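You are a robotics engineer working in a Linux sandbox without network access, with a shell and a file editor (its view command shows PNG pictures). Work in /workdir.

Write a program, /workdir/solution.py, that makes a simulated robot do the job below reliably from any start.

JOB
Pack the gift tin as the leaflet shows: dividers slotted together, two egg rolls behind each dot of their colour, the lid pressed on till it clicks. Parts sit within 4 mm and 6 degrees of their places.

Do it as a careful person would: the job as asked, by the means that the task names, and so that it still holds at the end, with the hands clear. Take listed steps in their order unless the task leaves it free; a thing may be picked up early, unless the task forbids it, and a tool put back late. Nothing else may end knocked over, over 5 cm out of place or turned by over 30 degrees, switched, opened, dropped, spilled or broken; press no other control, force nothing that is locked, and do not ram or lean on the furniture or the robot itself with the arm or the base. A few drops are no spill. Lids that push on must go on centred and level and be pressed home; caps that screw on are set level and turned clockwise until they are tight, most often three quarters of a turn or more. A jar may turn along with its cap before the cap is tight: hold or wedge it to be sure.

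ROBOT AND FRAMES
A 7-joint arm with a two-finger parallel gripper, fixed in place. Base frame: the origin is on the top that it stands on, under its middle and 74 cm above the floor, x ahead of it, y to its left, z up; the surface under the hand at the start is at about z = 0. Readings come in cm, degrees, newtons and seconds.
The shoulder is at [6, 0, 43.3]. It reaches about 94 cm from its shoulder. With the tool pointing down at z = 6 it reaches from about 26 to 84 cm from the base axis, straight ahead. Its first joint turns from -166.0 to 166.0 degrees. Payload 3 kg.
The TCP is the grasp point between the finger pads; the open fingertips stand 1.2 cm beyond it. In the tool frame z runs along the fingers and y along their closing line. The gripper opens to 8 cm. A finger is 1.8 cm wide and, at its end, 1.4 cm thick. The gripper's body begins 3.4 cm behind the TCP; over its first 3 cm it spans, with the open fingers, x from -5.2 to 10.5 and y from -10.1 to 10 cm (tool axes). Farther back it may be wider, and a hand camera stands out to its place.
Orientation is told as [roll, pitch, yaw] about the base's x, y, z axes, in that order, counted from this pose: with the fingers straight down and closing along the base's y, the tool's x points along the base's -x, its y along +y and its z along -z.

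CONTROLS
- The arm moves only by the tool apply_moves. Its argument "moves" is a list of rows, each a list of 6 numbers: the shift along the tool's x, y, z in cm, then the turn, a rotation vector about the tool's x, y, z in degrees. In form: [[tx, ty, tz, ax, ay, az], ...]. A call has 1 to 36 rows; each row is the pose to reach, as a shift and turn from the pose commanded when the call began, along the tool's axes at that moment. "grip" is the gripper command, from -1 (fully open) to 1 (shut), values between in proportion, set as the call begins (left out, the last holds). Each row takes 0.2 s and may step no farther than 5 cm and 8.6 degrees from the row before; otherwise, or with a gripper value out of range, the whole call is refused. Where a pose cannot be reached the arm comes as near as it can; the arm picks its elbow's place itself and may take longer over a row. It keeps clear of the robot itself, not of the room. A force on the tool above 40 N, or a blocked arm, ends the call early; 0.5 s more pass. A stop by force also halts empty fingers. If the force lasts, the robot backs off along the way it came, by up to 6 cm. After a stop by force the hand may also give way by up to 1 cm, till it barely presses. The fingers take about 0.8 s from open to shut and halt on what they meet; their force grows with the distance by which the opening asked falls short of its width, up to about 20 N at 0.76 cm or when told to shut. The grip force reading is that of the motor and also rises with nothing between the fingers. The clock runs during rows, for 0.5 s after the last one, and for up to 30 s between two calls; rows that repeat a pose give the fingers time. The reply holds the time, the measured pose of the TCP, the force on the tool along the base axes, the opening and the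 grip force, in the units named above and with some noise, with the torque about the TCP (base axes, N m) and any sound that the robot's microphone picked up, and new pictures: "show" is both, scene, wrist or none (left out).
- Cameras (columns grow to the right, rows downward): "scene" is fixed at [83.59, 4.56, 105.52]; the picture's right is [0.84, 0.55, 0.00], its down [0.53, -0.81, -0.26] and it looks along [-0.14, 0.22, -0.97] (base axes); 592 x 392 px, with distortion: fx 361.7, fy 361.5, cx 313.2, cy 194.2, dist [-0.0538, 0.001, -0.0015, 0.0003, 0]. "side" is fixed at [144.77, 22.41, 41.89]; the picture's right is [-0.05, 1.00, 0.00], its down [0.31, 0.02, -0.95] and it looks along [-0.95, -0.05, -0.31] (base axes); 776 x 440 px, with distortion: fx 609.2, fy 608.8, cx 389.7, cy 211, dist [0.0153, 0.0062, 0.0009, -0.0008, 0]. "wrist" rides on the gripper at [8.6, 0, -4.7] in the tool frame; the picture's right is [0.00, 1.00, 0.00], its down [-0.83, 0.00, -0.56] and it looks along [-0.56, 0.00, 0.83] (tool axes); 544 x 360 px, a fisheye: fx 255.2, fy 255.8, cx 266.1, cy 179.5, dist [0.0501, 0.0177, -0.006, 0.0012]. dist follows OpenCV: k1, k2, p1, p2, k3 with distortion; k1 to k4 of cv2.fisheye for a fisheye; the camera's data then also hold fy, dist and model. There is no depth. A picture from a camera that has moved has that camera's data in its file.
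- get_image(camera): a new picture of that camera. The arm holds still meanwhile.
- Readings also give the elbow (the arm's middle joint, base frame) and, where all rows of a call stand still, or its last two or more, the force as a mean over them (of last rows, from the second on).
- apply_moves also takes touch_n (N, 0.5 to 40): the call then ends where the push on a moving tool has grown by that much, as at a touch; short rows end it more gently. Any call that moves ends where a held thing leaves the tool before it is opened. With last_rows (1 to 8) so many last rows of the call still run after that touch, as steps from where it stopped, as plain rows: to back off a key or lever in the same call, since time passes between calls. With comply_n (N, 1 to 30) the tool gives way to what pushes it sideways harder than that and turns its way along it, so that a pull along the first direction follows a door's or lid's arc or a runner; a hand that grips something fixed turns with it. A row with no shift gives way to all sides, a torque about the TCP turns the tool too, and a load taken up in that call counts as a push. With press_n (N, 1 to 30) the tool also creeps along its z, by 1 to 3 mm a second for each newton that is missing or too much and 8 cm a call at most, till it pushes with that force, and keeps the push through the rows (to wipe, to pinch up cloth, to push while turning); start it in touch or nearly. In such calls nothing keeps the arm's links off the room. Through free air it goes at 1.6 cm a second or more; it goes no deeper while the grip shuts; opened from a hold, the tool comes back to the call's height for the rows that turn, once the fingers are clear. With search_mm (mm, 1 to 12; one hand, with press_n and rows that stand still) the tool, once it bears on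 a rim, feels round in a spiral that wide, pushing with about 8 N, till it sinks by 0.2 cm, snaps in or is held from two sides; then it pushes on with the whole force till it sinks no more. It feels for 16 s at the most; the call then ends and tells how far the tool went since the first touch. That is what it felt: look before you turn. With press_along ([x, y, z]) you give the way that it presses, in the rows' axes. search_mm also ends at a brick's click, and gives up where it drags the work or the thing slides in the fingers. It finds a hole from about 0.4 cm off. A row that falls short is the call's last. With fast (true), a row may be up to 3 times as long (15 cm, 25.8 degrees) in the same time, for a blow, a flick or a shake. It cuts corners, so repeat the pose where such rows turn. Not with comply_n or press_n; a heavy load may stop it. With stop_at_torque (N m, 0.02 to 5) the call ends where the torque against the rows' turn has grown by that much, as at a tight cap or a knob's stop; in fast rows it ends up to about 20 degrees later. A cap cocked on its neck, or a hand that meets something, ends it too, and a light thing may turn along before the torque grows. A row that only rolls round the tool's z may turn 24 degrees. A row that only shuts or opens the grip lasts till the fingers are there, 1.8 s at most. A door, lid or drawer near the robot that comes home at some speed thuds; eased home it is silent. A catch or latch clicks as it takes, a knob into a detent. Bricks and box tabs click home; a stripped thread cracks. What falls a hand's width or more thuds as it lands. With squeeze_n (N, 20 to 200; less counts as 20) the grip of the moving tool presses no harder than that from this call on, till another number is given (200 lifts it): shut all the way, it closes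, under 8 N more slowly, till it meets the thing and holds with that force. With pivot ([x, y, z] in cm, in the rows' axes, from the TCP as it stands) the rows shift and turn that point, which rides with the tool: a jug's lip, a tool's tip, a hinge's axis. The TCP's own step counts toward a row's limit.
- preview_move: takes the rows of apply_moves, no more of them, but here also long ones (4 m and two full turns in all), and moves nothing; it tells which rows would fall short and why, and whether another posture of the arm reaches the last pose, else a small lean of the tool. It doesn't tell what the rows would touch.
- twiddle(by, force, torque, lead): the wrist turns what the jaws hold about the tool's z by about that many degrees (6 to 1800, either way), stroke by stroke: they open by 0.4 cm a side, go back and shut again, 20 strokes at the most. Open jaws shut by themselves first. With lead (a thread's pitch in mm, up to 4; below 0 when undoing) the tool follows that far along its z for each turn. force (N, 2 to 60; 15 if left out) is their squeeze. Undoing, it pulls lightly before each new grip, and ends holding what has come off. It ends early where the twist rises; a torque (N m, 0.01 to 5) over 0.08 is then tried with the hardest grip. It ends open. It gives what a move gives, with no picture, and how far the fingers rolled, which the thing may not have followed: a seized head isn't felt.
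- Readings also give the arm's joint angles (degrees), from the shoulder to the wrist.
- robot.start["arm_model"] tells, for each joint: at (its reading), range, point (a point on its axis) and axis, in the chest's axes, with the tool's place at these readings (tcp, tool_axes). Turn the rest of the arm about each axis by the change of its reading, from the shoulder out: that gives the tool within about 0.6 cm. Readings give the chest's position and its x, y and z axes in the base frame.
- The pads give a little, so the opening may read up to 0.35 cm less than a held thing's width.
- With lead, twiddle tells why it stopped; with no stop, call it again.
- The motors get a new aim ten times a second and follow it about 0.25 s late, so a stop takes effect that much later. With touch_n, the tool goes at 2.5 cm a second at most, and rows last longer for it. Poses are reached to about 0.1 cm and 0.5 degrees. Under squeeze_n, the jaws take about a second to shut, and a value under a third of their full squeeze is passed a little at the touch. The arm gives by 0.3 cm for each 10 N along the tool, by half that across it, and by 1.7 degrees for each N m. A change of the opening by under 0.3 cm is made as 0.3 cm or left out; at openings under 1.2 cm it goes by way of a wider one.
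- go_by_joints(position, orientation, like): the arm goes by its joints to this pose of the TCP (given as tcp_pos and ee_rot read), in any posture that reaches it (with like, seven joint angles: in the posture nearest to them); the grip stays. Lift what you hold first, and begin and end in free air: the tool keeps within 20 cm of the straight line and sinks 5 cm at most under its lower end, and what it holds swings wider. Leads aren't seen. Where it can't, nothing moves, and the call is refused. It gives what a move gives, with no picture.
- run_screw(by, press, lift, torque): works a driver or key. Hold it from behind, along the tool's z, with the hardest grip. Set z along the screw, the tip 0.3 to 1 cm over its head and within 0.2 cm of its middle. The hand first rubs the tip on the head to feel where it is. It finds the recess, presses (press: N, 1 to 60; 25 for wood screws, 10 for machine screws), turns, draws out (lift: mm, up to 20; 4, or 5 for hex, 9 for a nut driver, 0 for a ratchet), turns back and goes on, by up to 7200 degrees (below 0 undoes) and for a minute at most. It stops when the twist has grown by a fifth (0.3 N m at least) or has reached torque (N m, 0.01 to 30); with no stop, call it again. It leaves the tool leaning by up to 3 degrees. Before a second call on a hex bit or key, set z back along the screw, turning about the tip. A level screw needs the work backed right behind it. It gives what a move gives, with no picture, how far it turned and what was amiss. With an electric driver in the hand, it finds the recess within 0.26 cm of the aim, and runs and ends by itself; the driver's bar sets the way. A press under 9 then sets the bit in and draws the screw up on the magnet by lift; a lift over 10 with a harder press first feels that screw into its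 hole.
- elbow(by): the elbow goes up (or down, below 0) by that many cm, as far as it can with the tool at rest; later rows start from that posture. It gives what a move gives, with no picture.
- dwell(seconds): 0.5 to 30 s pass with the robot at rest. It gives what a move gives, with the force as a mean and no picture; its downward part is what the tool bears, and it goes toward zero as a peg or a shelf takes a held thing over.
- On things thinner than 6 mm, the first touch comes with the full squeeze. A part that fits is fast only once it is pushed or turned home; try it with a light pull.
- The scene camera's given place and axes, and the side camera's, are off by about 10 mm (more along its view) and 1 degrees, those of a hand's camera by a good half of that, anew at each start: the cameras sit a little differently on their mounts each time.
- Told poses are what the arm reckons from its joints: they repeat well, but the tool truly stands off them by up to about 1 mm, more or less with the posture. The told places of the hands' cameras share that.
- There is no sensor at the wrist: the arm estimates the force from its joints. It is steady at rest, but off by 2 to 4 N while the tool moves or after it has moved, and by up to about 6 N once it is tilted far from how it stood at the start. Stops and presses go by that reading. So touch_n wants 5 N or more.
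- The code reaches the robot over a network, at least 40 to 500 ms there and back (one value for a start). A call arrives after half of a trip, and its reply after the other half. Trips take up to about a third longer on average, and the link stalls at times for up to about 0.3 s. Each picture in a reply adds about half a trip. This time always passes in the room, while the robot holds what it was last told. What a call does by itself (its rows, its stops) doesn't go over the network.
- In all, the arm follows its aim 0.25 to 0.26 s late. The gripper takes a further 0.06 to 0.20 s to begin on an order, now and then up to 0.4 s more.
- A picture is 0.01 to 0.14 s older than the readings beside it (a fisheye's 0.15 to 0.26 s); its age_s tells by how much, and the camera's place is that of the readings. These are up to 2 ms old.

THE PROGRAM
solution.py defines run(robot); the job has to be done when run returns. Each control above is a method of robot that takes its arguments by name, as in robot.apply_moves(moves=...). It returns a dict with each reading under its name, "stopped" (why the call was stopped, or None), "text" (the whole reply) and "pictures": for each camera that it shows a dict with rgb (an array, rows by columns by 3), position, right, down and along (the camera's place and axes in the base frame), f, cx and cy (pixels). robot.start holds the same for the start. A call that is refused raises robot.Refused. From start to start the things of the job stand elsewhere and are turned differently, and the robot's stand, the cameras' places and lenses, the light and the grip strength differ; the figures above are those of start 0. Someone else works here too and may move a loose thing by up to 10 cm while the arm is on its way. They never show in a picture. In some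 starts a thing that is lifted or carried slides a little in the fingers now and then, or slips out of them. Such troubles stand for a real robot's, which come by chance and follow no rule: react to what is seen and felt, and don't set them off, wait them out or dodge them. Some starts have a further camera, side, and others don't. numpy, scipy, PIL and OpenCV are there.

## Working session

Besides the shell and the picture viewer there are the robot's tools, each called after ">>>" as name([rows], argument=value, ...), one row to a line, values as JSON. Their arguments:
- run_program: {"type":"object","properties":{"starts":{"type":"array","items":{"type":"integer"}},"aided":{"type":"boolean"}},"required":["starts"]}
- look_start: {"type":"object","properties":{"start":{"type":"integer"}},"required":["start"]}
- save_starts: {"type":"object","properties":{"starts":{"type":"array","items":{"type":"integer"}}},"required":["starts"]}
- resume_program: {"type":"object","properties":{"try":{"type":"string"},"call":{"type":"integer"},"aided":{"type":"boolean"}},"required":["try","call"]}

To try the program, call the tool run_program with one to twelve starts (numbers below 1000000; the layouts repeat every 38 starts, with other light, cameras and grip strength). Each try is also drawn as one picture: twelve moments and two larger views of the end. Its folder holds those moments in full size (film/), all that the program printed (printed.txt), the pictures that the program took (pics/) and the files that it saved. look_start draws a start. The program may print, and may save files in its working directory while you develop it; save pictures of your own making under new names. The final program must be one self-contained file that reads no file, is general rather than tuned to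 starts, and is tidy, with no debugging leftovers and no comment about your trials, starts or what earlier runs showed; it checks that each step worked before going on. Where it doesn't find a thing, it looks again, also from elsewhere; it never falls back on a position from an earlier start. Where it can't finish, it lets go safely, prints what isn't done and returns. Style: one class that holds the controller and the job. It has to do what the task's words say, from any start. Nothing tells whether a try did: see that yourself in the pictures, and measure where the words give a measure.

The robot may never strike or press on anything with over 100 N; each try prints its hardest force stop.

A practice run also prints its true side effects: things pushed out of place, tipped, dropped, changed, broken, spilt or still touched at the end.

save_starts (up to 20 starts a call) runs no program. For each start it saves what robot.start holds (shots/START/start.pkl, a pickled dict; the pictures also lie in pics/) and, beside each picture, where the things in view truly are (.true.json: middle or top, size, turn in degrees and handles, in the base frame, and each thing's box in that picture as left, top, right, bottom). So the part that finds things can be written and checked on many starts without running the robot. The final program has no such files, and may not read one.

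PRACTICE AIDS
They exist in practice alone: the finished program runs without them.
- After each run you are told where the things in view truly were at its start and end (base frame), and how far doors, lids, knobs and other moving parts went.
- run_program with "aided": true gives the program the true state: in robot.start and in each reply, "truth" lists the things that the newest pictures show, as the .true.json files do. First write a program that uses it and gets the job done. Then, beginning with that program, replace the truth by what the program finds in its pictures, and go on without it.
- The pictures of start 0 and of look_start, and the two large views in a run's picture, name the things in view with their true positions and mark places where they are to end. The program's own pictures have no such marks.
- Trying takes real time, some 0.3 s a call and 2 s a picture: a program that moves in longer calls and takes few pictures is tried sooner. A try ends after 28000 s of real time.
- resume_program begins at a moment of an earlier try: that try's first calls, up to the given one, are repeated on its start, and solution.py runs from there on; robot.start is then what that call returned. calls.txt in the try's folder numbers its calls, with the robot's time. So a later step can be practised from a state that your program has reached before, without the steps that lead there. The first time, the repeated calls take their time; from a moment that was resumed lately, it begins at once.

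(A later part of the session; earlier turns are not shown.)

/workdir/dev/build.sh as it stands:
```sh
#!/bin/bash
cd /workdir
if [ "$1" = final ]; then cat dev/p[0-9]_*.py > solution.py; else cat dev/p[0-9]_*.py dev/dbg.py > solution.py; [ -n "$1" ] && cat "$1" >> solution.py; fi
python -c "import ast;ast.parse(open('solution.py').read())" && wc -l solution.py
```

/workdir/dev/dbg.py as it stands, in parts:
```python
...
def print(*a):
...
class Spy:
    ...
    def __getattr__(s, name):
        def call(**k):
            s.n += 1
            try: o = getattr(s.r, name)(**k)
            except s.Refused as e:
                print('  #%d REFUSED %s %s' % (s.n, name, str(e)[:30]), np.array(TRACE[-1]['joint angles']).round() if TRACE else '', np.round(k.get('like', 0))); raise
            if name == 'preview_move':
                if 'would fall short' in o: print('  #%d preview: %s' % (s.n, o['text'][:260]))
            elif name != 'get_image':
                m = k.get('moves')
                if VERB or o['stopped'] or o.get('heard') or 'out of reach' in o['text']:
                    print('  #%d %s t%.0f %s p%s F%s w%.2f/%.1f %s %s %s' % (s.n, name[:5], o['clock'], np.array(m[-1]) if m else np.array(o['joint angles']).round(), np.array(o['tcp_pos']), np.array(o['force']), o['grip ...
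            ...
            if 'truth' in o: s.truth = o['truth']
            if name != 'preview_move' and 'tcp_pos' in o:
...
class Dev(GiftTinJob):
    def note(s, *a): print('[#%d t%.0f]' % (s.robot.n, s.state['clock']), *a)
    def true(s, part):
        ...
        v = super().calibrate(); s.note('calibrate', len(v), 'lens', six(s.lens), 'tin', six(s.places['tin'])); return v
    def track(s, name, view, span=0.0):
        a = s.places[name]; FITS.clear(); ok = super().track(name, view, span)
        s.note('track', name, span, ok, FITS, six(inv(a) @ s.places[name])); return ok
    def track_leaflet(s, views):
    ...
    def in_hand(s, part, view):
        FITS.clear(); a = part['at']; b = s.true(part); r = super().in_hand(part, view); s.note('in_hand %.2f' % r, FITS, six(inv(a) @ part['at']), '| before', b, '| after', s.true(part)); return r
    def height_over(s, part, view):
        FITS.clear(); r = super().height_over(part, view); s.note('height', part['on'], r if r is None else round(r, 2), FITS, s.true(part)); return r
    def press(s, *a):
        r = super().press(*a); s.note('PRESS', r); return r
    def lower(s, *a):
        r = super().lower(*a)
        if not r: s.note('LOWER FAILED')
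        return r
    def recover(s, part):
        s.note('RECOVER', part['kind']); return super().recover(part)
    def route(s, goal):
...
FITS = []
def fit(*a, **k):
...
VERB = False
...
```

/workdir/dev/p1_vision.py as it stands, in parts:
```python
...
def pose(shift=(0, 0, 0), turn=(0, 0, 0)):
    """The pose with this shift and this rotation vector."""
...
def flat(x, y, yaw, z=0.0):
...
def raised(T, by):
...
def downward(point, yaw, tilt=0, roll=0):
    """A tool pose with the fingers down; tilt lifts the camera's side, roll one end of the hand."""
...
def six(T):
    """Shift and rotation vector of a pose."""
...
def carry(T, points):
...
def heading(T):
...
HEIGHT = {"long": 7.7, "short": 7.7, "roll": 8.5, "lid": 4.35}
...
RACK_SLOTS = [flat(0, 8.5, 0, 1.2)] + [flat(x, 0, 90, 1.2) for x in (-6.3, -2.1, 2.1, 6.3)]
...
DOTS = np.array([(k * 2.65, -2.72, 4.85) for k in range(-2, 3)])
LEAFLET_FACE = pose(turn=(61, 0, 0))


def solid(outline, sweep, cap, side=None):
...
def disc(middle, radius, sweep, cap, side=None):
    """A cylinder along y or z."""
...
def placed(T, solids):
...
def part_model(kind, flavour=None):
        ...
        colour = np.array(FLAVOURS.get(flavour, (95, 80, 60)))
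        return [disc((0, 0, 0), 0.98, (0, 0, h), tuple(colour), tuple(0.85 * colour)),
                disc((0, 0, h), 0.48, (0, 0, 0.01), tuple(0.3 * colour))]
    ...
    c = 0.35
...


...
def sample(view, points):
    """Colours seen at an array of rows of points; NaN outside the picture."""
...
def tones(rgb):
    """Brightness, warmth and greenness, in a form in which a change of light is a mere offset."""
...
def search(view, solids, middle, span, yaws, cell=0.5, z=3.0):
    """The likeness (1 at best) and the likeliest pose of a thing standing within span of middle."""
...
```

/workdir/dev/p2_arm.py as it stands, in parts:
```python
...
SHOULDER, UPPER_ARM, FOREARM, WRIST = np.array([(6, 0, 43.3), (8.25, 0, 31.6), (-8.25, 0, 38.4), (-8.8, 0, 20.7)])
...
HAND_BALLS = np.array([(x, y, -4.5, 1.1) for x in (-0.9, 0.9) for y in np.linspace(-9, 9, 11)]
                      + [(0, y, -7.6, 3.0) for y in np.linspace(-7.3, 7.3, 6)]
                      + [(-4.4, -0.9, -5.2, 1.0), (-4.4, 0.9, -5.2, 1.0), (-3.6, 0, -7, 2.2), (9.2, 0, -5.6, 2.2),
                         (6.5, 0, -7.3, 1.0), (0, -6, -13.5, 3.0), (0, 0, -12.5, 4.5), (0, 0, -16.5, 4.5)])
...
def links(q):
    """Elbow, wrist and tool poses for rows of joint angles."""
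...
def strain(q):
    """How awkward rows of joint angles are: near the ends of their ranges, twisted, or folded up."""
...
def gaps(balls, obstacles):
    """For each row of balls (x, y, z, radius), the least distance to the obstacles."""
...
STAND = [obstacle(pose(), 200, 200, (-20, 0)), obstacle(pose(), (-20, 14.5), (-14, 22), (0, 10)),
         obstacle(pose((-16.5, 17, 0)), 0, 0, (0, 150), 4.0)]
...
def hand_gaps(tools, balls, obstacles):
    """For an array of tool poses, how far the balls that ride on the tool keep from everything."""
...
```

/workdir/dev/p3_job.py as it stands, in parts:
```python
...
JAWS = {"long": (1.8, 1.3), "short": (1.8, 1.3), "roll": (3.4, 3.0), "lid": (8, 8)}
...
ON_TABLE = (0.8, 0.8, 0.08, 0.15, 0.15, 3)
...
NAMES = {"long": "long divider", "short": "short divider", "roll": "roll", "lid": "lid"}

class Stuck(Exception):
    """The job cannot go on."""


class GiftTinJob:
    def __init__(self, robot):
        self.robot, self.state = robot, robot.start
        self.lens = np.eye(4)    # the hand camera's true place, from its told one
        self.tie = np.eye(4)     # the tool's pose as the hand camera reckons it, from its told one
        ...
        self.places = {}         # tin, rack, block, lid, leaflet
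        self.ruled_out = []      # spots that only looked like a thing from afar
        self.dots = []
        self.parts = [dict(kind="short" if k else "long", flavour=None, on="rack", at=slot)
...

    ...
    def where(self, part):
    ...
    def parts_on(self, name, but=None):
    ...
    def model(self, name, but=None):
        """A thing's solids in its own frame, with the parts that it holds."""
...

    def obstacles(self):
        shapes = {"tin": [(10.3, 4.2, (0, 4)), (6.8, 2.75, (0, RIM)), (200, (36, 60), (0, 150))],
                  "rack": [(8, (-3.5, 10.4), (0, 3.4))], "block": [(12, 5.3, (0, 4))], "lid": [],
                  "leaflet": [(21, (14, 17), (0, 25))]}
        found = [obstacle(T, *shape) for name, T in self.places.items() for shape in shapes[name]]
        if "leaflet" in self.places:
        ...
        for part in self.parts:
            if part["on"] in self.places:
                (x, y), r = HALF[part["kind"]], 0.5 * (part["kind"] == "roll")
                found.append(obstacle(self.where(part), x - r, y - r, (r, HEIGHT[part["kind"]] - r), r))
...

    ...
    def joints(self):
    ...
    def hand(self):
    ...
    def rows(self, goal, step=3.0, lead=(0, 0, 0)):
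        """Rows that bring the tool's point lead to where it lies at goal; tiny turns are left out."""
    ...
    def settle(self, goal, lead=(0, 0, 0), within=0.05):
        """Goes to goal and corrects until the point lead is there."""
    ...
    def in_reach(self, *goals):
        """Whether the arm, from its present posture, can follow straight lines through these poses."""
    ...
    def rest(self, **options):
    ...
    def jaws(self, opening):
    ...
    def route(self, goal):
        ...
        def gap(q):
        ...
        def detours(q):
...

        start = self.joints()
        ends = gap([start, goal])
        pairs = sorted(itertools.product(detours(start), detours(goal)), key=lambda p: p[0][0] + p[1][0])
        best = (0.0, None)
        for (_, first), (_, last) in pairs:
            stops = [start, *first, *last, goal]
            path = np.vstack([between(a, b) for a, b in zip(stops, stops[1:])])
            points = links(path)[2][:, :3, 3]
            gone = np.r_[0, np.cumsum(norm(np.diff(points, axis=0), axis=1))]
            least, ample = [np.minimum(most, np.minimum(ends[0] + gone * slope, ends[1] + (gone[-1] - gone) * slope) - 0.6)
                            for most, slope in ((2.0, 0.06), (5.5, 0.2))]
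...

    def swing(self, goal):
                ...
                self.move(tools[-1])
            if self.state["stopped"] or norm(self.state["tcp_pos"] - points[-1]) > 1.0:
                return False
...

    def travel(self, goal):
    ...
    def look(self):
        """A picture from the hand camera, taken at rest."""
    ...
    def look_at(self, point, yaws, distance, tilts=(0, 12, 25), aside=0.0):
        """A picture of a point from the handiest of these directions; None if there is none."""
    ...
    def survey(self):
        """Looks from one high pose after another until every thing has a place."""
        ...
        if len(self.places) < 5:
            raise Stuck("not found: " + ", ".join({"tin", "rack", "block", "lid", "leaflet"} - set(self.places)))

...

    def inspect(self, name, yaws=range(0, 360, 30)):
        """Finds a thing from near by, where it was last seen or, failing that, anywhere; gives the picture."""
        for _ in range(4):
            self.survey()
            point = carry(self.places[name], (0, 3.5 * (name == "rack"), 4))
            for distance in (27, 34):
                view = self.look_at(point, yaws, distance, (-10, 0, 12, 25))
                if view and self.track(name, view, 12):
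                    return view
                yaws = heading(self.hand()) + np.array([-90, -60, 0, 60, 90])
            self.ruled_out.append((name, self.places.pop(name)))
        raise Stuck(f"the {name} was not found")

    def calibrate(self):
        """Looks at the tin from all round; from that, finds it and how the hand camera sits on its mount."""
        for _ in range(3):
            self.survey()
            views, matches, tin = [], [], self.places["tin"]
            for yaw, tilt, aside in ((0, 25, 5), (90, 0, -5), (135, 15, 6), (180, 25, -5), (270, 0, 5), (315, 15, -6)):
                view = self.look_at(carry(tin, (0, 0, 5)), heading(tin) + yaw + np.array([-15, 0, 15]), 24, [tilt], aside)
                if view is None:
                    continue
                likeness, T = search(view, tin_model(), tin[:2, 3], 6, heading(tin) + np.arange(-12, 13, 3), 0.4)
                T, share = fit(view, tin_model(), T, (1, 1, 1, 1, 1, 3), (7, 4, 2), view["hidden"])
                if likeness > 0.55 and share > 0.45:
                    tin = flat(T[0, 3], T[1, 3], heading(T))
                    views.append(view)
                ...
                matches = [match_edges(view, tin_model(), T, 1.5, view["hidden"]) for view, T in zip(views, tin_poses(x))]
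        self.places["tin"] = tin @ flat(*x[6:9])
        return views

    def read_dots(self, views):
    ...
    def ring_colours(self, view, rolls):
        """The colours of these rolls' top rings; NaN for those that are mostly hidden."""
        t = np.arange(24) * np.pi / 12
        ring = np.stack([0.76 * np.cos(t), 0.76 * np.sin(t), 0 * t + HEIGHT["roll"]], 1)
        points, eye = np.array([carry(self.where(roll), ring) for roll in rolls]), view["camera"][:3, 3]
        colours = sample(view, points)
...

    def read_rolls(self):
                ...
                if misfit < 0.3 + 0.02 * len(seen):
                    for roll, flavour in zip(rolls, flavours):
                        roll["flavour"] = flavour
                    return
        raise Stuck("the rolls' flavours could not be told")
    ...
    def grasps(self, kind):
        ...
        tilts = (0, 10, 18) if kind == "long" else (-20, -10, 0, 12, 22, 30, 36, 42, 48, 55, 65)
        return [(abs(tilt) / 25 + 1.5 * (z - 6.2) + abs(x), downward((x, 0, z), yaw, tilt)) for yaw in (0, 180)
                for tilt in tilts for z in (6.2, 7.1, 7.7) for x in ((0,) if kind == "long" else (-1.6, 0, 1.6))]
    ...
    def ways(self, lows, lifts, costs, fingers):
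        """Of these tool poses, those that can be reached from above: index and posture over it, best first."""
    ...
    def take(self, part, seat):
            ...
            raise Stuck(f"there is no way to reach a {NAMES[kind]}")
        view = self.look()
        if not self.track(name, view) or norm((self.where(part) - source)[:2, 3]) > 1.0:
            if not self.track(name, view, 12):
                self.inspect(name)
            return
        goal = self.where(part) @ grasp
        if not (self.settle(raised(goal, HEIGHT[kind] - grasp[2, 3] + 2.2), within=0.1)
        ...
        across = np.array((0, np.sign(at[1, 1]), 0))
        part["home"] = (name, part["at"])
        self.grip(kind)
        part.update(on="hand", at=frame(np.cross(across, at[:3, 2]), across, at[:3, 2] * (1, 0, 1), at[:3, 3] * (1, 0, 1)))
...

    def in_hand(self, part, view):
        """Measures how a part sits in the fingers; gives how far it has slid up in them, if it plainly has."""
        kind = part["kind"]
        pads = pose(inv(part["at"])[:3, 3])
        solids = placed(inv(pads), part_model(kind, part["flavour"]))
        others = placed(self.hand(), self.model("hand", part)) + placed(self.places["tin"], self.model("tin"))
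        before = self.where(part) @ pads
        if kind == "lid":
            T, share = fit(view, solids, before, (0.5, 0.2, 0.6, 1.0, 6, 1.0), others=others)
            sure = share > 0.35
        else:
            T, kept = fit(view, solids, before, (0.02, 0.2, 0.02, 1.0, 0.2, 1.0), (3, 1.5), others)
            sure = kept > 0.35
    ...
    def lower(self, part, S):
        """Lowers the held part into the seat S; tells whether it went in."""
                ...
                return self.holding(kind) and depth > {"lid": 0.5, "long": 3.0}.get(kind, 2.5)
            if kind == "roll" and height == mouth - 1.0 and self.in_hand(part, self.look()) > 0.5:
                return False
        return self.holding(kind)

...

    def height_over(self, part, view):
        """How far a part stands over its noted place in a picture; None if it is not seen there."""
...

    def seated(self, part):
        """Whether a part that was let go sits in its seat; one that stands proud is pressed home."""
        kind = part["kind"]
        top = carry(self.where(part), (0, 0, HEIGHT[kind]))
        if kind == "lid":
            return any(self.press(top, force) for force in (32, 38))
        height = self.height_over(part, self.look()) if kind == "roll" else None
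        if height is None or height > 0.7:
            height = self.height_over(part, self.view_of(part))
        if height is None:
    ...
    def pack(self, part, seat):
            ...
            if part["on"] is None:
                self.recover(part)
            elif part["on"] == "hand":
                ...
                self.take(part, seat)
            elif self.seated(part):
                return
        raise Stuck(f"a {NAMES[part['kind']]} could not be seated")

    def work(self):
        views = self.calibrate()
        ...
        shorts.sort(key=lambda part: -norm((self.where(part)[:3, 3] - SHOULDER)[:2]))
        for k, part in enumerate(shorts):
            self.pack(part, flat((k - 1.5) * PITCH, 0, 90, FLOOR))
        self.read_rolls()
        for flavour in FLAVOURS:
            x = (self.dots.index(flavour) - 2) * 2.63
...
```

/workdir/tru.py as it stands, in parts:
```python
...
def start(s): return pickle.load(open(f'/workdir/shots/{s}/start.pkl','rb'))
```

```bash
cd /workdir; cp dev/p3_job.py dev/old2_p3.txt; cat > /tmp/edit1.py <<'E'
import re
p='/workdir/dev/p3_job.py'; s=open(p).read()
def rep(a,b,n=1):
    global s
    assert s.count(a)>=1,a
    if n==1: assert s.count(a)==1,(s.count(a),a)
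    s=s.replace(a,b)
def method(name,new):
    global s
    m=re.search(r'    def %s\(self.*?(?=\n    def |\n    # ---|\n\n\ndef )'%name,s,re.S); assert m,name
    s=s[:m.start()]+new.strip('\n')+('\n' if not s[m.end():].startswith('\n\n\ndef') else '')+s[m.end():]
rep('''class Stuck(Exception):
    """The job cannot go on."""


''','')
rep('raise Stuck(','raise RuntimeError(',2)
rep('''class GiftTinJob:
''','''class GiftTinJob:
    """Finds the things, moves the arm and packs the tin. A step that cannot go on raises RuntimeError."""

''')
rep('''        self.ruled_out = []      # spots that only looked like a thing from afar
''','''        self.known = set()       # the things that have been seen from near by
        self.ruled_out = []      # spots that only looked like a thing from afar
''')
rep('''    def obstacles(self):
''','''    def obstacles(self, but=None):
''')
rep('for name, T in self.places.items() for shape in shapes[name]]','for name, T in self.places.items() if name != but for shape in shapes[name]]')
rep('''            if part["on"] in self.places:
''','''            if part["on"] in self.places and part["on"] != but:
''')
method('move','''
    def let_slip(self):
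        """Whether the last call was cut short for a held thing's leaving; a light grip often only seems to."""
        return "left the tool" in (self.state["stopped"] or "")

    def move(self, goal, step=3.0, lead=(0, 0, 0), **options):
        """Goes straight to goal; tells whether nothing stopped the arm."""
        for _ in range(5):
            self.state = self.robot.apply_moves(moves=self.rows(goal, step, lead), **options)
            if not self.let_slip():
                break
        return not self.state["stopped"]
''')
rep('''        start = self.joints()
        ends = gap([start, goal])
        pairs = sorted(itertools.product(detours(start), detours(goal)), key=lambda p: p[0][0] + p[1][0])
        best = (0.0, None)
        for (_, first), (_, last) in pairs:
            stops = [start, *first, *last, goal]
''','''        start = self.joints()
        ends = gap([start, goal])
        pairs = sorted(itertools.product(detours(start), detours(goal)), key=lambda p: p[0][0] + p[1][0])
        aside = np.linspace(start, goal, 600) + np.random.default_rng(0).normal(0, 12, (600, 7))
        upright = links(aside)[2][:, 2, 2] < links([start, goal])[2][:, 2, 2].max() + 0.12
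        aside = aside[upright & (strain(aside) < strain([start, goal]).max() + 1) & (gap(aside) > 6)]
        best = (0.0, None)
        for via in [first + last for (_, first), (_, last) in pairs] + [[q] for q in aside[:120]]:
            stops = [start, *via, goal]
''')
rep('''            if self.state["stopped"] or norm(''','''            if self.let_slip():
                continue
            if self.state["stopped"] or norm(''')
method('track','''
    def track(self, name, view, anew=False):
        """Measures a thing's pose in a hand camera's picture; tells whether it was found near its place."""
        solids, old = self.model(name), self.places[name]
        T, share = (old, 0.0) if anew else fit(view, solids, old, ON_TABLE, others=view["hidden"])
        if share < 0.55:
            yaws = heading(old) + np.arange(0, 360 if name == "rack" else 180, 10) - 90
            _, rough = search(view, solids, old[:2, 3], 12, yaws)
            _, rough = search(view, solids, rough[:2, 3], 1.5, heading(rough) + np.arange(-6, 7, 3), 0.4)
            moved, better = fit(view, solids, rough, ON_TABLE, others=view["hidden"])
            if better > share + 0.06:
                T, share = moved, better
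        if share < 0.38:
            return False
        self.places[name] = T if name == "tin" else flat(T[0, 3], T[1, 3], heading(T), T[2, 3])
        return True
''')
method('inspect','''
    def inspect(self, name, yaws=range(0, 360, 30)):
        """Finds a thing from near by, from several sides if need be; gives the picture."""
        for _ in range(4):
            self.survey()
            point = carry(self.places[name], (0, 3.5 * (name == "rack"), 4))
            for distance in (27, 34):
                view = self.look_at(point, yaws, distance, (-10, 0, 12, 25))
                if view and self.track(name, view, anew=True):
                    self.known.add(name)
                    return view
                yaws = heading(self.hand()) + np.array([-90, -60, 60, 90])
            if name not in self.known:
                self.ruled_out.append((name, self.places.pop(name)))
                yaws = range(0, 360, 30)
        raise RuntimeError(f"the {name} was not found")

    def still_there(self, name, view):
        """Whether a thing is where the arm was sent to it; if not, its new place is found."""
        old = self.places[name]
        if not self.track(name, view):
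            self.inspect(name)
            return False
        change = six(inv(old) @ self.places[name])
        return norm(change[:2]) < 1.0 and abs(change[5]) < 5
''')
rep('''        self.places["tin"] = tin @ flat(*x[6:9])
''','''        self.places["tin"] = tin @ flat(*x[6:9])
        self.known.add("tin")
''')
rep('''                    for roll, flavour in zip(rolls, flavours):
                        roll["flavour"] = flavour
''','''                    for roll, flavour, colour in zip(rolls, flavours, np.nanmedian(seen, 0)):
                        roll.update(flavour=flavour, colour=colour)
''')
rep('''1.5 * (z - 6.2) + abs(x), downward''','''1.5 * (z - 6.2) + 1.5 * abs(x), downward''')
rep('''        view = self.look()
        if not self.track(name, view) or norm((self.where(part) - source)[:2, 3]) > 1.0:
            if not self.track(name, view, 12):
                self.inspect(name)
            return
        goal''','''        if not self.still_there(name, self.look()):
            return
        goal''')
rep('''        part["home"] = (name, part["at"])
''','''        part.update(home=(name, part["at"]), taken=(q, goal))
''')
method('in_hand','''
    def in_hand(self, part, view):
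        """Measures how a divider or the lid sits in the fingers."""
        pads = pose(inv(part["at"])[:3, 3])
        solids = placed(inv(pads), part_model(part["kind"]))
        others = placed(self.hand(), self.model("hand", part)) + placed(self.places["tin"], self.model("tin"))
        doubt, reaches = (((0.5, 0.2, 0.6, 1.0, 6, 1.0), (6, 3, 1.5)) if part["kind"] == "lid"
                          else ((0.02, 0.2, 0.02, 1.0, 0.2, 1.0), (3, 1.5)))
        T, share = fit(view, solids, self.where(part) @ pads, doubt, reaches, others)
        if share > 0.35:
            part["at"] = inv(self.hand()) @ T @ inv(pads)
''')
rep('''            if kind == "roll" and height == mouth - 1.0 and self.in_hand(part, self.look()) > 0.5:
                return False
''','')
rep('''            view = self.look()
            if not self.track("tin", view):
                self.track("tin", view, 12)
            self.in_hand(part, view)
''','''            view = self.look()
            if not self.still_there("tin", view):
                return
            if kind != "roll":
                self.in_hand(part, view)
''')
method('height_over','''
    def shows(self, view, part):
        """Whether a picture shows a part at its noted place; a roll is a ring of its colour round a dark hole."""
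        T, name = self.where(part), part["on"]
        if part["kind"] != "roll":
            others = view["hidden"] + placed(self.places[name], self.model(name, part))
            return fit(view, part_model(part["kind"]), T, (0.05, 0.05, 0.3, 1, 1, 1), (4, 2), others)[1] > 0.28
        middles = np.array([(x, y, HEIGHT["roll"]) for x, y in itertools.product(np.linspace(-0.5, 0.5, 11), repeat=2)])
        ring, hole = [tones(sample(view, carry(T, middles[:, None] + r * CIRCLE))) for r in (0.7, 0.22)]
        contrast = np.percentile(ring[..., 0], 20, axis=1) - np.percentile(hole[..., 0], 70, axis=1)
        misfit = norm(np.median(ring, 1) - tones(part["colour"]), axis=1)
        return bool(((contrast > 0.3) & (misfit < 0.35)).any())
''')
method('view_of','''
    def find(self, part):
        """Whether a part is at its noted place, as seen from up to two sides."""
        for sides in ((45, 225), (135, 315)):
            point = carry(self.where(part), (0, 0, HEIGHT[part["kind"]] - 1))
            yaws = heading(self.where(part)) + np.add.outer(sides, (-20, 0, 20)).ravel()
            view = self.look_at(point, yaws, 20) or self.look()
            self.track(part["on"], view)
            if self.shows(view, part):
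                return True
        return False
''')
method('press','''
    def press(self, part, force):
        """Presses on the top of a part in the tin with the shut fingertips; tells whether it is right down."""
        self.jaws(0)
        point = carry(self.where(part), (0, 0, HEIGHT[part["kind"]] + 1.2))
        lows = [downward(point, heading(self.places["tin"]) + yaw, tilt) for tilt in (0, 8) for yaw in range(0, 360, 45)]
        for k, q in itertools.islice(self.ways(lows, [6] * 16, [0] * 8 + [3] * 8, None), 8):
            if self.travel(q) and self.in_reach(lows[k]):
                if not self.still_there("tin", self.look()):
                    return False
                self.settle(raised(lows[k], 4), within=0.1)
                self.move(raised(lows[k], -1.2), 0.25, touch_n=force)
                height = (self.hand() - lows[k])[2, 3]
                self.move(raised(lows[k], 6), 2.0)
                return abs(height) < 0.3
        raise RuntimeError("there is no way to press on the tin")
''')
method('seated','''
    def seated(self, part):
        """Whether a part that was let go sits in its seat: a roll is looked at, the others are pressed home."""
        if part["kind"] != "roll":
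            return any(self.press(part, force) for force in ((32, 38) if part["kind"] == "lid" else (8, 14)))
        if not (self.shows(self.look(), part) or self.find(part)):
            part["on"] = None
        return part["on"] is not None
''')
method('recover','''
    def recover(self, part, seat):
        """Finds a part that has left the fingers: where it was taken from, or in its seat."""
        self.jaws(JAWS[part["kind"]][0])
        for part["on"], part["at"] in (part["home"], ("tin", seat)):
            if self.find(part):
                return
        part["on"] = None
        raise RuntimeError(f"a {NAMES[part['kind']]} was lost")
''')
rep('self.recover(part)','self.recover(part, seat)')
rep('''            elif self.seated(part):
                return
''','''            elif self.seated(part):
                part["done"] = True
                return
''')
rep('''    def work(self):''','''    def draw_out_rack(self, part):
        """Slides the rack a little by an empty holder, so that a divider close by the robot comes into reach."""
        def remoteness(rack):
            ends = norm((carry(rack @ part["at"], [(-15, 0, 0), (0, 0, 0), (15, 0, 0)]) - SHOULDER)[:, :2], axis=1)
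            return ends[1] + ends.max()

        def room(rack):
            outline = np.array([(x, y, 2) for x in np.linspace(-8, 8, 7) for y in np.linspace(-3.5, 10.4, 7)])
            return gaps(np.c_[carry(rack, outline), np.zeros(len(outline))], STAND[1:] + others)

        rack, others = self.places["rack"], self.obstacles(but="rack")
        shifts = [flat(0, 2, way) @ flat(far, 0, turn - way) @ flat(0, -2, 0)
                  for way in range(0, 360, 15) for far in (3.0, 3.5, 4.0) for turn in range(-22, 23, 11)]
        shifts = [M for M in shifts if norm(carry(M - np.eye(4), [(0, 0, 0), (0, 3.5, 0)]), axis=1).max() < 4.3
                  and room(rack @ M) > min(room(rack), 2.0)]
        if not shifts:
            return
        shift = min(shifts, key=lambda M: -remoteness(rack @ M))
        costs, grasps = zip(*[(tilt / 15, RACK_SLOTS[0] @ downward((x, 0, 1.7), yaw, tilt))
                              for x in (-4, -2, 0, 2, 4) for yaw in (0, 180) for tilt in (0, 10, 20, 30)])
        self.jaws(3.6)
        for k, q in itertools.islice(self.ways([rack @ G for G in grasps], [9] * len(grasps), costs, None), 12):
            end = rack @ shift @ grasps[k]
            if (hand_gaps([end], HAND_BALLS, others)[0] > 1 and self.travel(q)
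                    and self.in_reach(rack @ grasps[k], end, raised(end, 9))):
                if self.still_there("rack", self.look()):
                    rack = self.places["rack"]
                    if self.settle(raised(rack @ grasps[k], 3), within=0.1) and self.move(rack @ grasps[k], 0.5, touch_n=8):
                        self.rest(grip=1, squeeze_n=30)
                        self.opening = self.rest()["grip_width"]
                        self.move(raised(rack @ shift @ grasps[k], 0.05), 0.4, touch_n=20)
                        self.places["rack"] = self.hand() @ inv(grasps[k])
                        self.jaws(3.6)
                    self.move(raised(self.hand(), 9))
                    self.inspect("rack")
                return

    def work(self):''')
rep('''        for k, part in enumerate(shorts):
''','''        for k, part in enumerate(shorts):
            if k == 2 and norm((self.where(shorts[3])[:3, 3] - SHOULDER)[:2]) < 21.5:
                self.draw_out_rack(shorts[3])
''')
method('run','''
    def let_go(self):
        """Sets a part that is still held back where it was taken, or else down where the hand is."""
        for part in self.parts_on("hand"):
            posture, low = part["taken"]
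            if not (self.travel(posture) and self.settle(raised(low, (self.hand() - low)[2, 3]))):
                low = raised(self.hand(), -self.where(part)[2, 3])
            self.move(low, 0.5, touch_n=6)
            self.jaws(JAWS[part["kind"]][0])

    def run(self):
        try:
            self.work()
        except (RuntimeError, self.robot.Refused) as trouble:
            self.let_go()
            left = [f"{part['flavour'] or ''} {NAMES[part['kind']]}".strip() for part in self.parts if "done" not in part]
            print(f"Not done, as {trouble}. Still to be packed: {', '.join(left)}.")
        self.move(raised(self.hand(), 8))
''')
rep('''        t = np.arange(24) * np.pi / 12
        ring = np.stack([0.76 * np.cos(t), 0.76 * np.sin(t), 0 * t + HEIGHT["roll"]], 1)
''','''        ring = 0.72 * CIRCLE + (0, 0, HEIGHT["roll"])
''')
open(p,'w').write(s)
p='/workdir/dev/p1_vision.py'; s=open(p).read()
rep('''LEAFLET_FACE = pose(turn=(61, 0, 0))
''','''LEAFLET_FACE = pose(turn=(61, 0, 0))
CIRCLE = np.array([(np.cos(t), np.sin(t), 0) for t in np.arange(24) * np.pi / 12])
''')
rep('disc((0, 0, 0), 0.98,','disc((0, 0, 0), 0.93,')
open(p,'w').write(s)
p='/workdir/dev/dbg.py'; s=open(p).read()
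rep('''    def track(s, name, view, span=0.0):
        a = s.places[name]; FITS.clear(); ok = super().track(name, view, span)
        s.note('track', name, span,''','''    def track(s, name, view, anew=False):
        a = s.places[name]; FITS.clear(); ok = super().track(name, view, anew)
        s.note('track', name, 'anew' * anew,''')
rep("s.note('in_hand %.2f' % r,","s.note('in_hand',")
rep('''    def height_over(s, part, view):
        FITS.clear(); r = super().height_over(part, view); s.note('height', part['on'], r if r is None else round(r, 2), FITS, s.true(part)); return r
''','''    def shows(s, view, part):
        FITS.clear(); r = super().shows(view, part); x = ''
        if part['kind'] == 'roll':
            T = s.where(part); middles = np.array([(x, y, HEIGHT["roll"]) for x, y in itertools.product(np.linspace(-0.5, 0.5, 11), repeat=2)])
            ring, hole = [tones(sample(view, carry(T, middles[:, None] + r * CIRCLE))) for r in (0.7, 0.22)]
            contrast = np.nan_to_num(np.percentile(ring[..., 0], 20, axis=1) - np.percentile(hole[..., 0], 70, axis=1)); k = contrast.argmax()
            x = 'c%.2f m%.2f %s' % (contrast[k], norm(np.median(ring[k], 0) - tones(part["colour"])), middles[k, :2])
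        s.note('shows', part['on'], r, FITS, x, s.true(part)); return r
    def draw_out_rack(s, part):
        a = s.places['rack']; s.note('DRAW OUT', s.where(part)[:2, 3]); super().draw_out_rack(part); s.note('DRAWN', six(inv(a) @ s.places['rack']), s.where(part)[:2, 3])
''')
rep("r = super().press(*a); s.note('PRESS', r); return r","r = super().press(*a); s.note('press' if r else 'PRESS', r, 'z', TRACE[-2]['tcp_pos'][2], s.true(a[0])); return r")
rep('''    def lower(s, *a):
        r = super().lower(*a)
''','''    def lower(s, *a):
        if a[0]['kind'] == 'roll': s.note('lower', s.true(a[0]))
        r = super().lower(*a)
''')
rep('''    def recover(s, part):
        s.note('RECOVER', part['kind']); return super().recover(part)''','''    def recover(s, part, seat):
        s.note('RECOVER', part['kind']); return super().recover(part, seat)''')
rep("if VERB or o['stopped'] or","if VERB or o['stopped'] and k.get('touch_n') != 8 or")
open(p,'w').write(s)
E
python /tmp/edit1.py && dev/build.sh && cd dev && timeout 100 python r11.py | grep goal; grep -h "lid" /workdir/runs/019_start25/log.txt | head -3; tail -8 /workdir/runs/019_start25/log.txt | cut -c1-200
```

```text
1301 solution.py
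goal [ 73.  11. -10. 145.  -1.  37. -11.] True
goal [ 81.  11. -17. 145.  -3.  35. -23.] True
goal [ 64.  10.  -2. 144.   1.  37.   1.] True
goal [ 77.  10. -13. 146. -10.  33. -32.] True
goal [ 69.  10.  -7. 145.   8.  37.  10.] True
[#4 t15] spot fisheye {'block': [76.0, 20.0, 169.0], 'rack': [24.0, 20.0, 8.0], 'tin': [47.0, 25.0, 4.0], 'leaflet': [56.0, 47.0, -12.0], 'lid': [25.0, 42.0, 8.0]} 4s
[#399 t595] track lid 12 True [0.95] [ 0.38  1.38  0.01  0.    0.   -2.57]
[#399 t595] TAKE lid None [25.03 43.27  0.01]
[#409 t610] taken True w 5.87 31.5 tilt 0 [  62.   23.    4.  141.   -5.   16. -116.]
[#412 t614] track tin 0.0 True [0.43] [ 0.08 -0.11  0.03 -0.02 -0.04 -0.09]
[#412 t614] in_hand 0.83 [ 0.13 -0.04 -0.08 -0.17 -0.07 -0.18] | before true-belief [ 0.17 -0.07 -0.15] dyaw -0.0 tilt 1(0.8) | after true-belief [ 0.04 -0.04 -0.08] dyaw 0.2 tilt 1(1.0)
  #425 apply t634 [ 0.02  0.01  3.68  0.   -0.    0.  ] p[48.22 21.92 11.77] F[ 1.6 -0.6  4.4] w0.00/22.4 stopped in row 20: the force on the tool changed by as much as was asked; the commanded po sna
[#426 t635] press 10.546739147371932
[#427 t636] track tin 0.0 True [0.77] [ 0.01  0.03  0.04  0.04  0.   -0.02]
[#427 t636] seated 0.01 [0.77, 0.91, 0.92, 0.92, 0.04] true-belief [ 0.03  0.01 -0.06] dyaw 0.1 tilt 0(0.7)
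[#427 t636] END
```

>>> run_program(starts=[29,16,3,21], aided=true)

```text
start 29: the program ran to its end; ended at 611 s after 357 calls; force stops 0; side effects: gt roll1 broken; picture: runs/023_start29/film.png
truly, at the start (base frame, cm): long divider middle [29.3, -4.6, 5.1], turned -53.0 degrees; short divider middle [18.7, -4.6, 5.1], turned 37.0 degrees; short divider middle [21.3, -7.9, 5.1], turned 37.0 degrees; short divider middle [23.8, -11.3, 5.1], turned 37.0 degrees; short divider middle [26.3, -14.7, 5.1], turned 37.0 degrees; plain egg roll middle [68.0, -42.4, 5.1], turned -128.0 degrees; plain egg roll middle [61.0, -43.9, 5.1], turned -81.0 degrees; cocoa egg roll middle [72.0, -52.3, 5.1], turned -34.0 degrees; cocoa egg roll middle [60.7, -36.8, 5.1], turned 13.0 degrees; green tea egg roll middle [57.4, -41.1, 5.1], turned 60.0 degrees; green tea egg roll middle [71.6, -45.2, 5.1], turned 107.0 degrees; strawberry egg roll middle [64.7, -46.7, 5.1], turned 154.0 degrees; strawberry egg roll middle [75.3, -48.0, 5.1], turned -159.0 degrees; black sesame egg roll middle [64.3, -39.6, 5.1], turned -112.0 degrees; black sesame egg roll middle [68.3, -49.5, 5.1], turned -65.0 degrees; gift tin lid middle [42.4, 6.9, 2.2], turned -23.0 degrees
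truly, at the end (base frame, cm): long divider middle [49.5, -18.5, 5.4], turned 135.0 degrees; short divider middle [52.3, -21.3, 5.4], turned 45.0 degrees; short divider middle [50.5, -19.4, 5.4], turned 46.0 degrees; short divider middle [48.5, -17.6, 5.4], turned 45.0 degrees; short divider middle [46.7, -15.8, 5.4], turned 45.0 degrees; plain egg roll middle [46.5, -13.7, 5.8], turned -90.0 degrees; plain egg roll middle [61.0, -43.8, 5.1], turned -81.0 degrees; cocoa egg roll middle [72.0, -52.3, 5.1], turned -34.0 degrees; cocoa egg roll middle [60.7, -36.8, 5.1], turned 13.0 degrees; green tea egg roll middle [57.4, -41.1, 5.1], turned 60.0 degrees; green tea egg roll middle [71.6, -45.2, 5.1], turned 107.0 degrees; strawberry egg roll middle [64.7, -46.7, 5.1], turned 154.0 degrees; strawberry egg roll middle [75.3, -48.0, 5.1], turned -159.0 degrees; black sesame egg roll middle [64.3, -39.6, 5.1], turned -112.0 degrees; black sesame egg roll middle [68.3, -49.5, 5.1], turned -65.0 degrees; gift tin lid middle [42.4, 6.9, 2.2], turned -23.0 degrees

start 16: the program ran to its end; ended at 484 s after 320 calls; force stops 0; side effects: none; picture: runs/023_start16/film.png
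truly, at the start (base frame, cm): long divider middle [26.0, 59.0, 5.1], turned -87.0 degrees; short divider middle [17.3, 64.9, 5.1], turned 3.0 degrees; short divider middle [17.4, 60.7, 5.1], turned 3.0 degrees; short divider middle [17.6, 56.5, 5.1], turned 3.0 degrees; short divider middle [17.8, 52.3, 5.1], turned 3.0 degrees; plain egg roll middle [33.2, 8.0, 5.1], turned 158.0 degrees; plain egg roll middle [29.9, 14.3, 5.1], turned -155.0 degrees; cocoa egg roll middle [24.7, 1.5, 5.1], turned -108.0 degrees; cocoa egg roll middle [36.7, 16.5, 5.1], turned -61.0 degrees; green tea egg roll middle [31.7, 18.6, 5.1], turned -14.0 degrees; green tea egg roll middle [31.4, 3.8, 5.1], turned 33.0 degrees; strawberry egg roll middle [28.2, 10.1, 5.1], turned 80.0 degrees; strawberry egg roll middle [29.7, -0.5, 5.1], turned 127.0 degrees; black sesame egg roll middle [34.9, 12.3, 5.1], turned 174.0 degrees; black sesame egg roll middle [26.4, 5.8, 5.1], turned -139.0 degrees; gift tin lid middle [44.5, 62.2, 2.2], turned -93.0 degrees
truly, at the end (base frame, cm): long divider middle [26.8, 37.1, 5.4], turned -90.0 degrees; short divider middle [26.8, 41.0, 5.4], turned -1.0 degrees; short divider middle [26.8, 38.4, 5.4], turned 0.0 degrees; short divider middle [26.8, 35.7, 5.4], turned 0.0 degrees; short divider middle [26.8, 33.0, 5.4], turned 0.0 degrees; plain egg roll middle [28.1, 42.3, 5.8], turned -165.0 degrees; plain egg roll middle [29.9, 14.4, 5.1], turned -155.0 degrees; cocoa egg roll middle [24.7, 1.5, 5.1], turned -108.0 degrees; cocoa egg roll middle [36.7, 16.5, 5.1], turned -61.0 degrees; green tea egg roll middle [31.7, 18.6, 5.1], turned -14.0 degrees; green tea egg roll middle [31.4, 3.8, 5.1], turned 33.0 degrees; strawberry egg roll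 middle [28.2, 10.1, 5.1], turned 80.0 degrees; strawberry egg roll middle [29.7, -0.5, 5.1], turned 127.0 degrees; black sesame egg roll middle [34.9, 12.3, 5.1], turned 174.0 degrees; black sesame egg roll middle [26.4, 5.8, 5.1], turned -139.0 degrees; gift tin lid middle [44.5, 62.2, 2.2], turned -93.0 degrees

start 3: the program ran to its end; ended at 679 s after 458 calls; force stops 0; side effects: none; picture: runs/023_start3/film.png
truly, at the start (base frame, cm): long divider middle [36.0, 21.6, 5.1], turned -32.0 degrees; short divider middle [26.1, 17.7, 5.1], turned 58.0 degrees; short divider middle [29.7, 15.5, 5.1], turned 58.0 degrees; short divider middle [33.3, 13.3, 5.1], turned 58.0 degrees; short divider middle [36.8, 11.1, 5.1], turned 58.0 degrees; plain egg roll middle [80.0, 28.4, 5.1], turned -106.0 degrees; plain egg roll middle [74.2, 24.5, 5.1], turned -59.0 degrees; cocoa egg roll middle [87.5, 20.8, 5.1], turned -12.0 degrees; cocoa egg roll middle [71.2, 30.9, 5.1], turned 35.0 degrees; green tea egg roll middle [69.7, 25.7, 5.1], turned 82.0 degrees; green tea egg roll middle [84.5, 27.2, 5.1], turned 129.0 degrees; strawberry egg roll middle [78.6, 23.2, 5.1], turned 176.0 degrees; strawberry egg roll middle [88.9, 26.0, 5.1], turned -137.0 degrees; black sesame egg roll middle [75.6, 29.7, 5.1], turned -90.0 degrees; black sesame egg roll middle [83.0, 22.0, 5.1], turned -43.0 degrees; gift tin lid middle [31.2, 41.5, 2.2], turned 8.0 degrees
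truly, at the end (base frame, cm): long divider middle [53.1, 26.8, 5.4], turned 0.0 degrees; short divider middle [57.0, 26.8, 5.4], turned 90.0 degrees; short divider middle [54.4, 26.8, 5.4], turned 90.0 degrees; short divider middle [51.8, 26.8, 5.4], turned 90.0 degrees; short divider middle [49.1, 26.8, 5.4], turned 90.0 degrees; plain egg roll middle [47.8, 28.2, 5.8], turned -164.0 degrees; plain egg roll middle [47.7, 25.5, 5.8], turned -73.0 degrees; cocoa egg roll middle [50.4, 25.5, 5.8], turned -116.0 degrees; cocoa egg roll middle [50.3, 28.2, 5.8], turned 6.0 degrees; green tea egg roll middle [52.9, 25.5, 5.8], turned 128.0 degrees; green tea egg roll middle [53.0, 28.2, 5.8], turned 57.0 degrees; strawberry egg roll middle [55.7, 25.6, 5.8], turned 147.0 degrees; strawberry egg roll middle [55.7, 28.2, 5.8], turned 120.0 degrees; black sesame egg roll middle [58.3, 28.1, 5.8], turned -44.0 degrees; black sesame egg roll middle [58.3, 25.6, 5.8], turned -87.0 degrees; gift tin lid middle [53.0, 26.8, 8.4], turned 0.0 degrees

start 21: the program ran to its end; ended at 897 s after 530 calls; force stops 0; side effects: none; picture: runs/023_start21/film.png
truly, at the start (base frame, cm): long divider middle [27.1, 16.3, 5.1], turned 9.0 degrees; short divider middle [22.1, 6.9, 5.1], turned 99.0 degrees; short divider middle [26.3, 7.6, 5.1], turned 99.0 degrees; short divider middle [30.4, 8.2, 5.1], turned 99.0 degrees; short divider middle [34.6, 8.8, 5.1], turned 99.0 degrees; plain egg roll middle [76.8, 14.9, 5.1], turned -71.0 degrees; plain egg roll middle [74.1, 8.3, 5.1], turned -24.0 degrees; cocoa egg roll middle [87.2, 12.7, 5.1], turned 23.0 degrees; cocoa egg roll middle [68.0, 12.0, 5.1], turned 70.0 degrees; green tea egg roll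 middle [69.8, 6.9, 5.1], turned 117.0 degrees; green tea egg roll middle [81.1, 16.4, 5.1], turned 164.0 degrees; strawberry egg roll middle [78.5, 9.8, 5.1], turned -149.0 degrees; strawberry egg roll middle [85.5, 17.9, 5.1], turned -102.0 degrees; black sesame egg roll middle [72.4, 13.5, 5.1], turned -55.0 degrees; black sesame egg roll middle [82.8, 11.3, 5.1], turned -8.0 degrees; gift tin lid middle [24.2, 28.2, 2.2], turned 14.0 degrees
truly, at the end (base frame, cm): long divider middle [48.1, 21.8, 5.4], turned 0.0 degrees; short divider middle [52.0, 21.8, 5.4], turned -90.0 degrees; short divider middle [49.4, 21.8, 5.4], turned 90.0 degrees; short divider middle [46.7, 21.8, 5.4], turned 91.0 degrees; short divider middle [44.0, 21.8, 5.4], turned 90.0 degrees; plain egg roll middle [42.8, 20.4, 5.8], turned -75.0 degrees; plain egg roll middle [42.8, 23.1, 5.8], turned 32.0 degrees; cocoa egg roll middle [45.4, 23.1, 5.8], turned -71.0 degrees; cocoa egg roll middle [45.4, 20.5, 5.8], turned 50.0 degrees; green tea egg roll middle [48.1, 23.1, 5.8], turned 159.0 degrees; green tea egg roll middle [48.1, 20.5, 5.8], turned -125.0 degrees; strawberry egg roll middle [50.7, 23.2, 5.8], turned -78.0 degrees; strawberry egg roll middle [50.7, 20.6, 5.8], turned 150.0 degrees; black sesame egg roll middle [53.3, 20.6, 5.8], turned -74.0 degrees; black sesame egg roll middle [53.2, 23.1, 5.8], turned -27.0 degrees; gift tin lid middle [48.0, 21.8, 8.4], turned 0.0 degrees
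```

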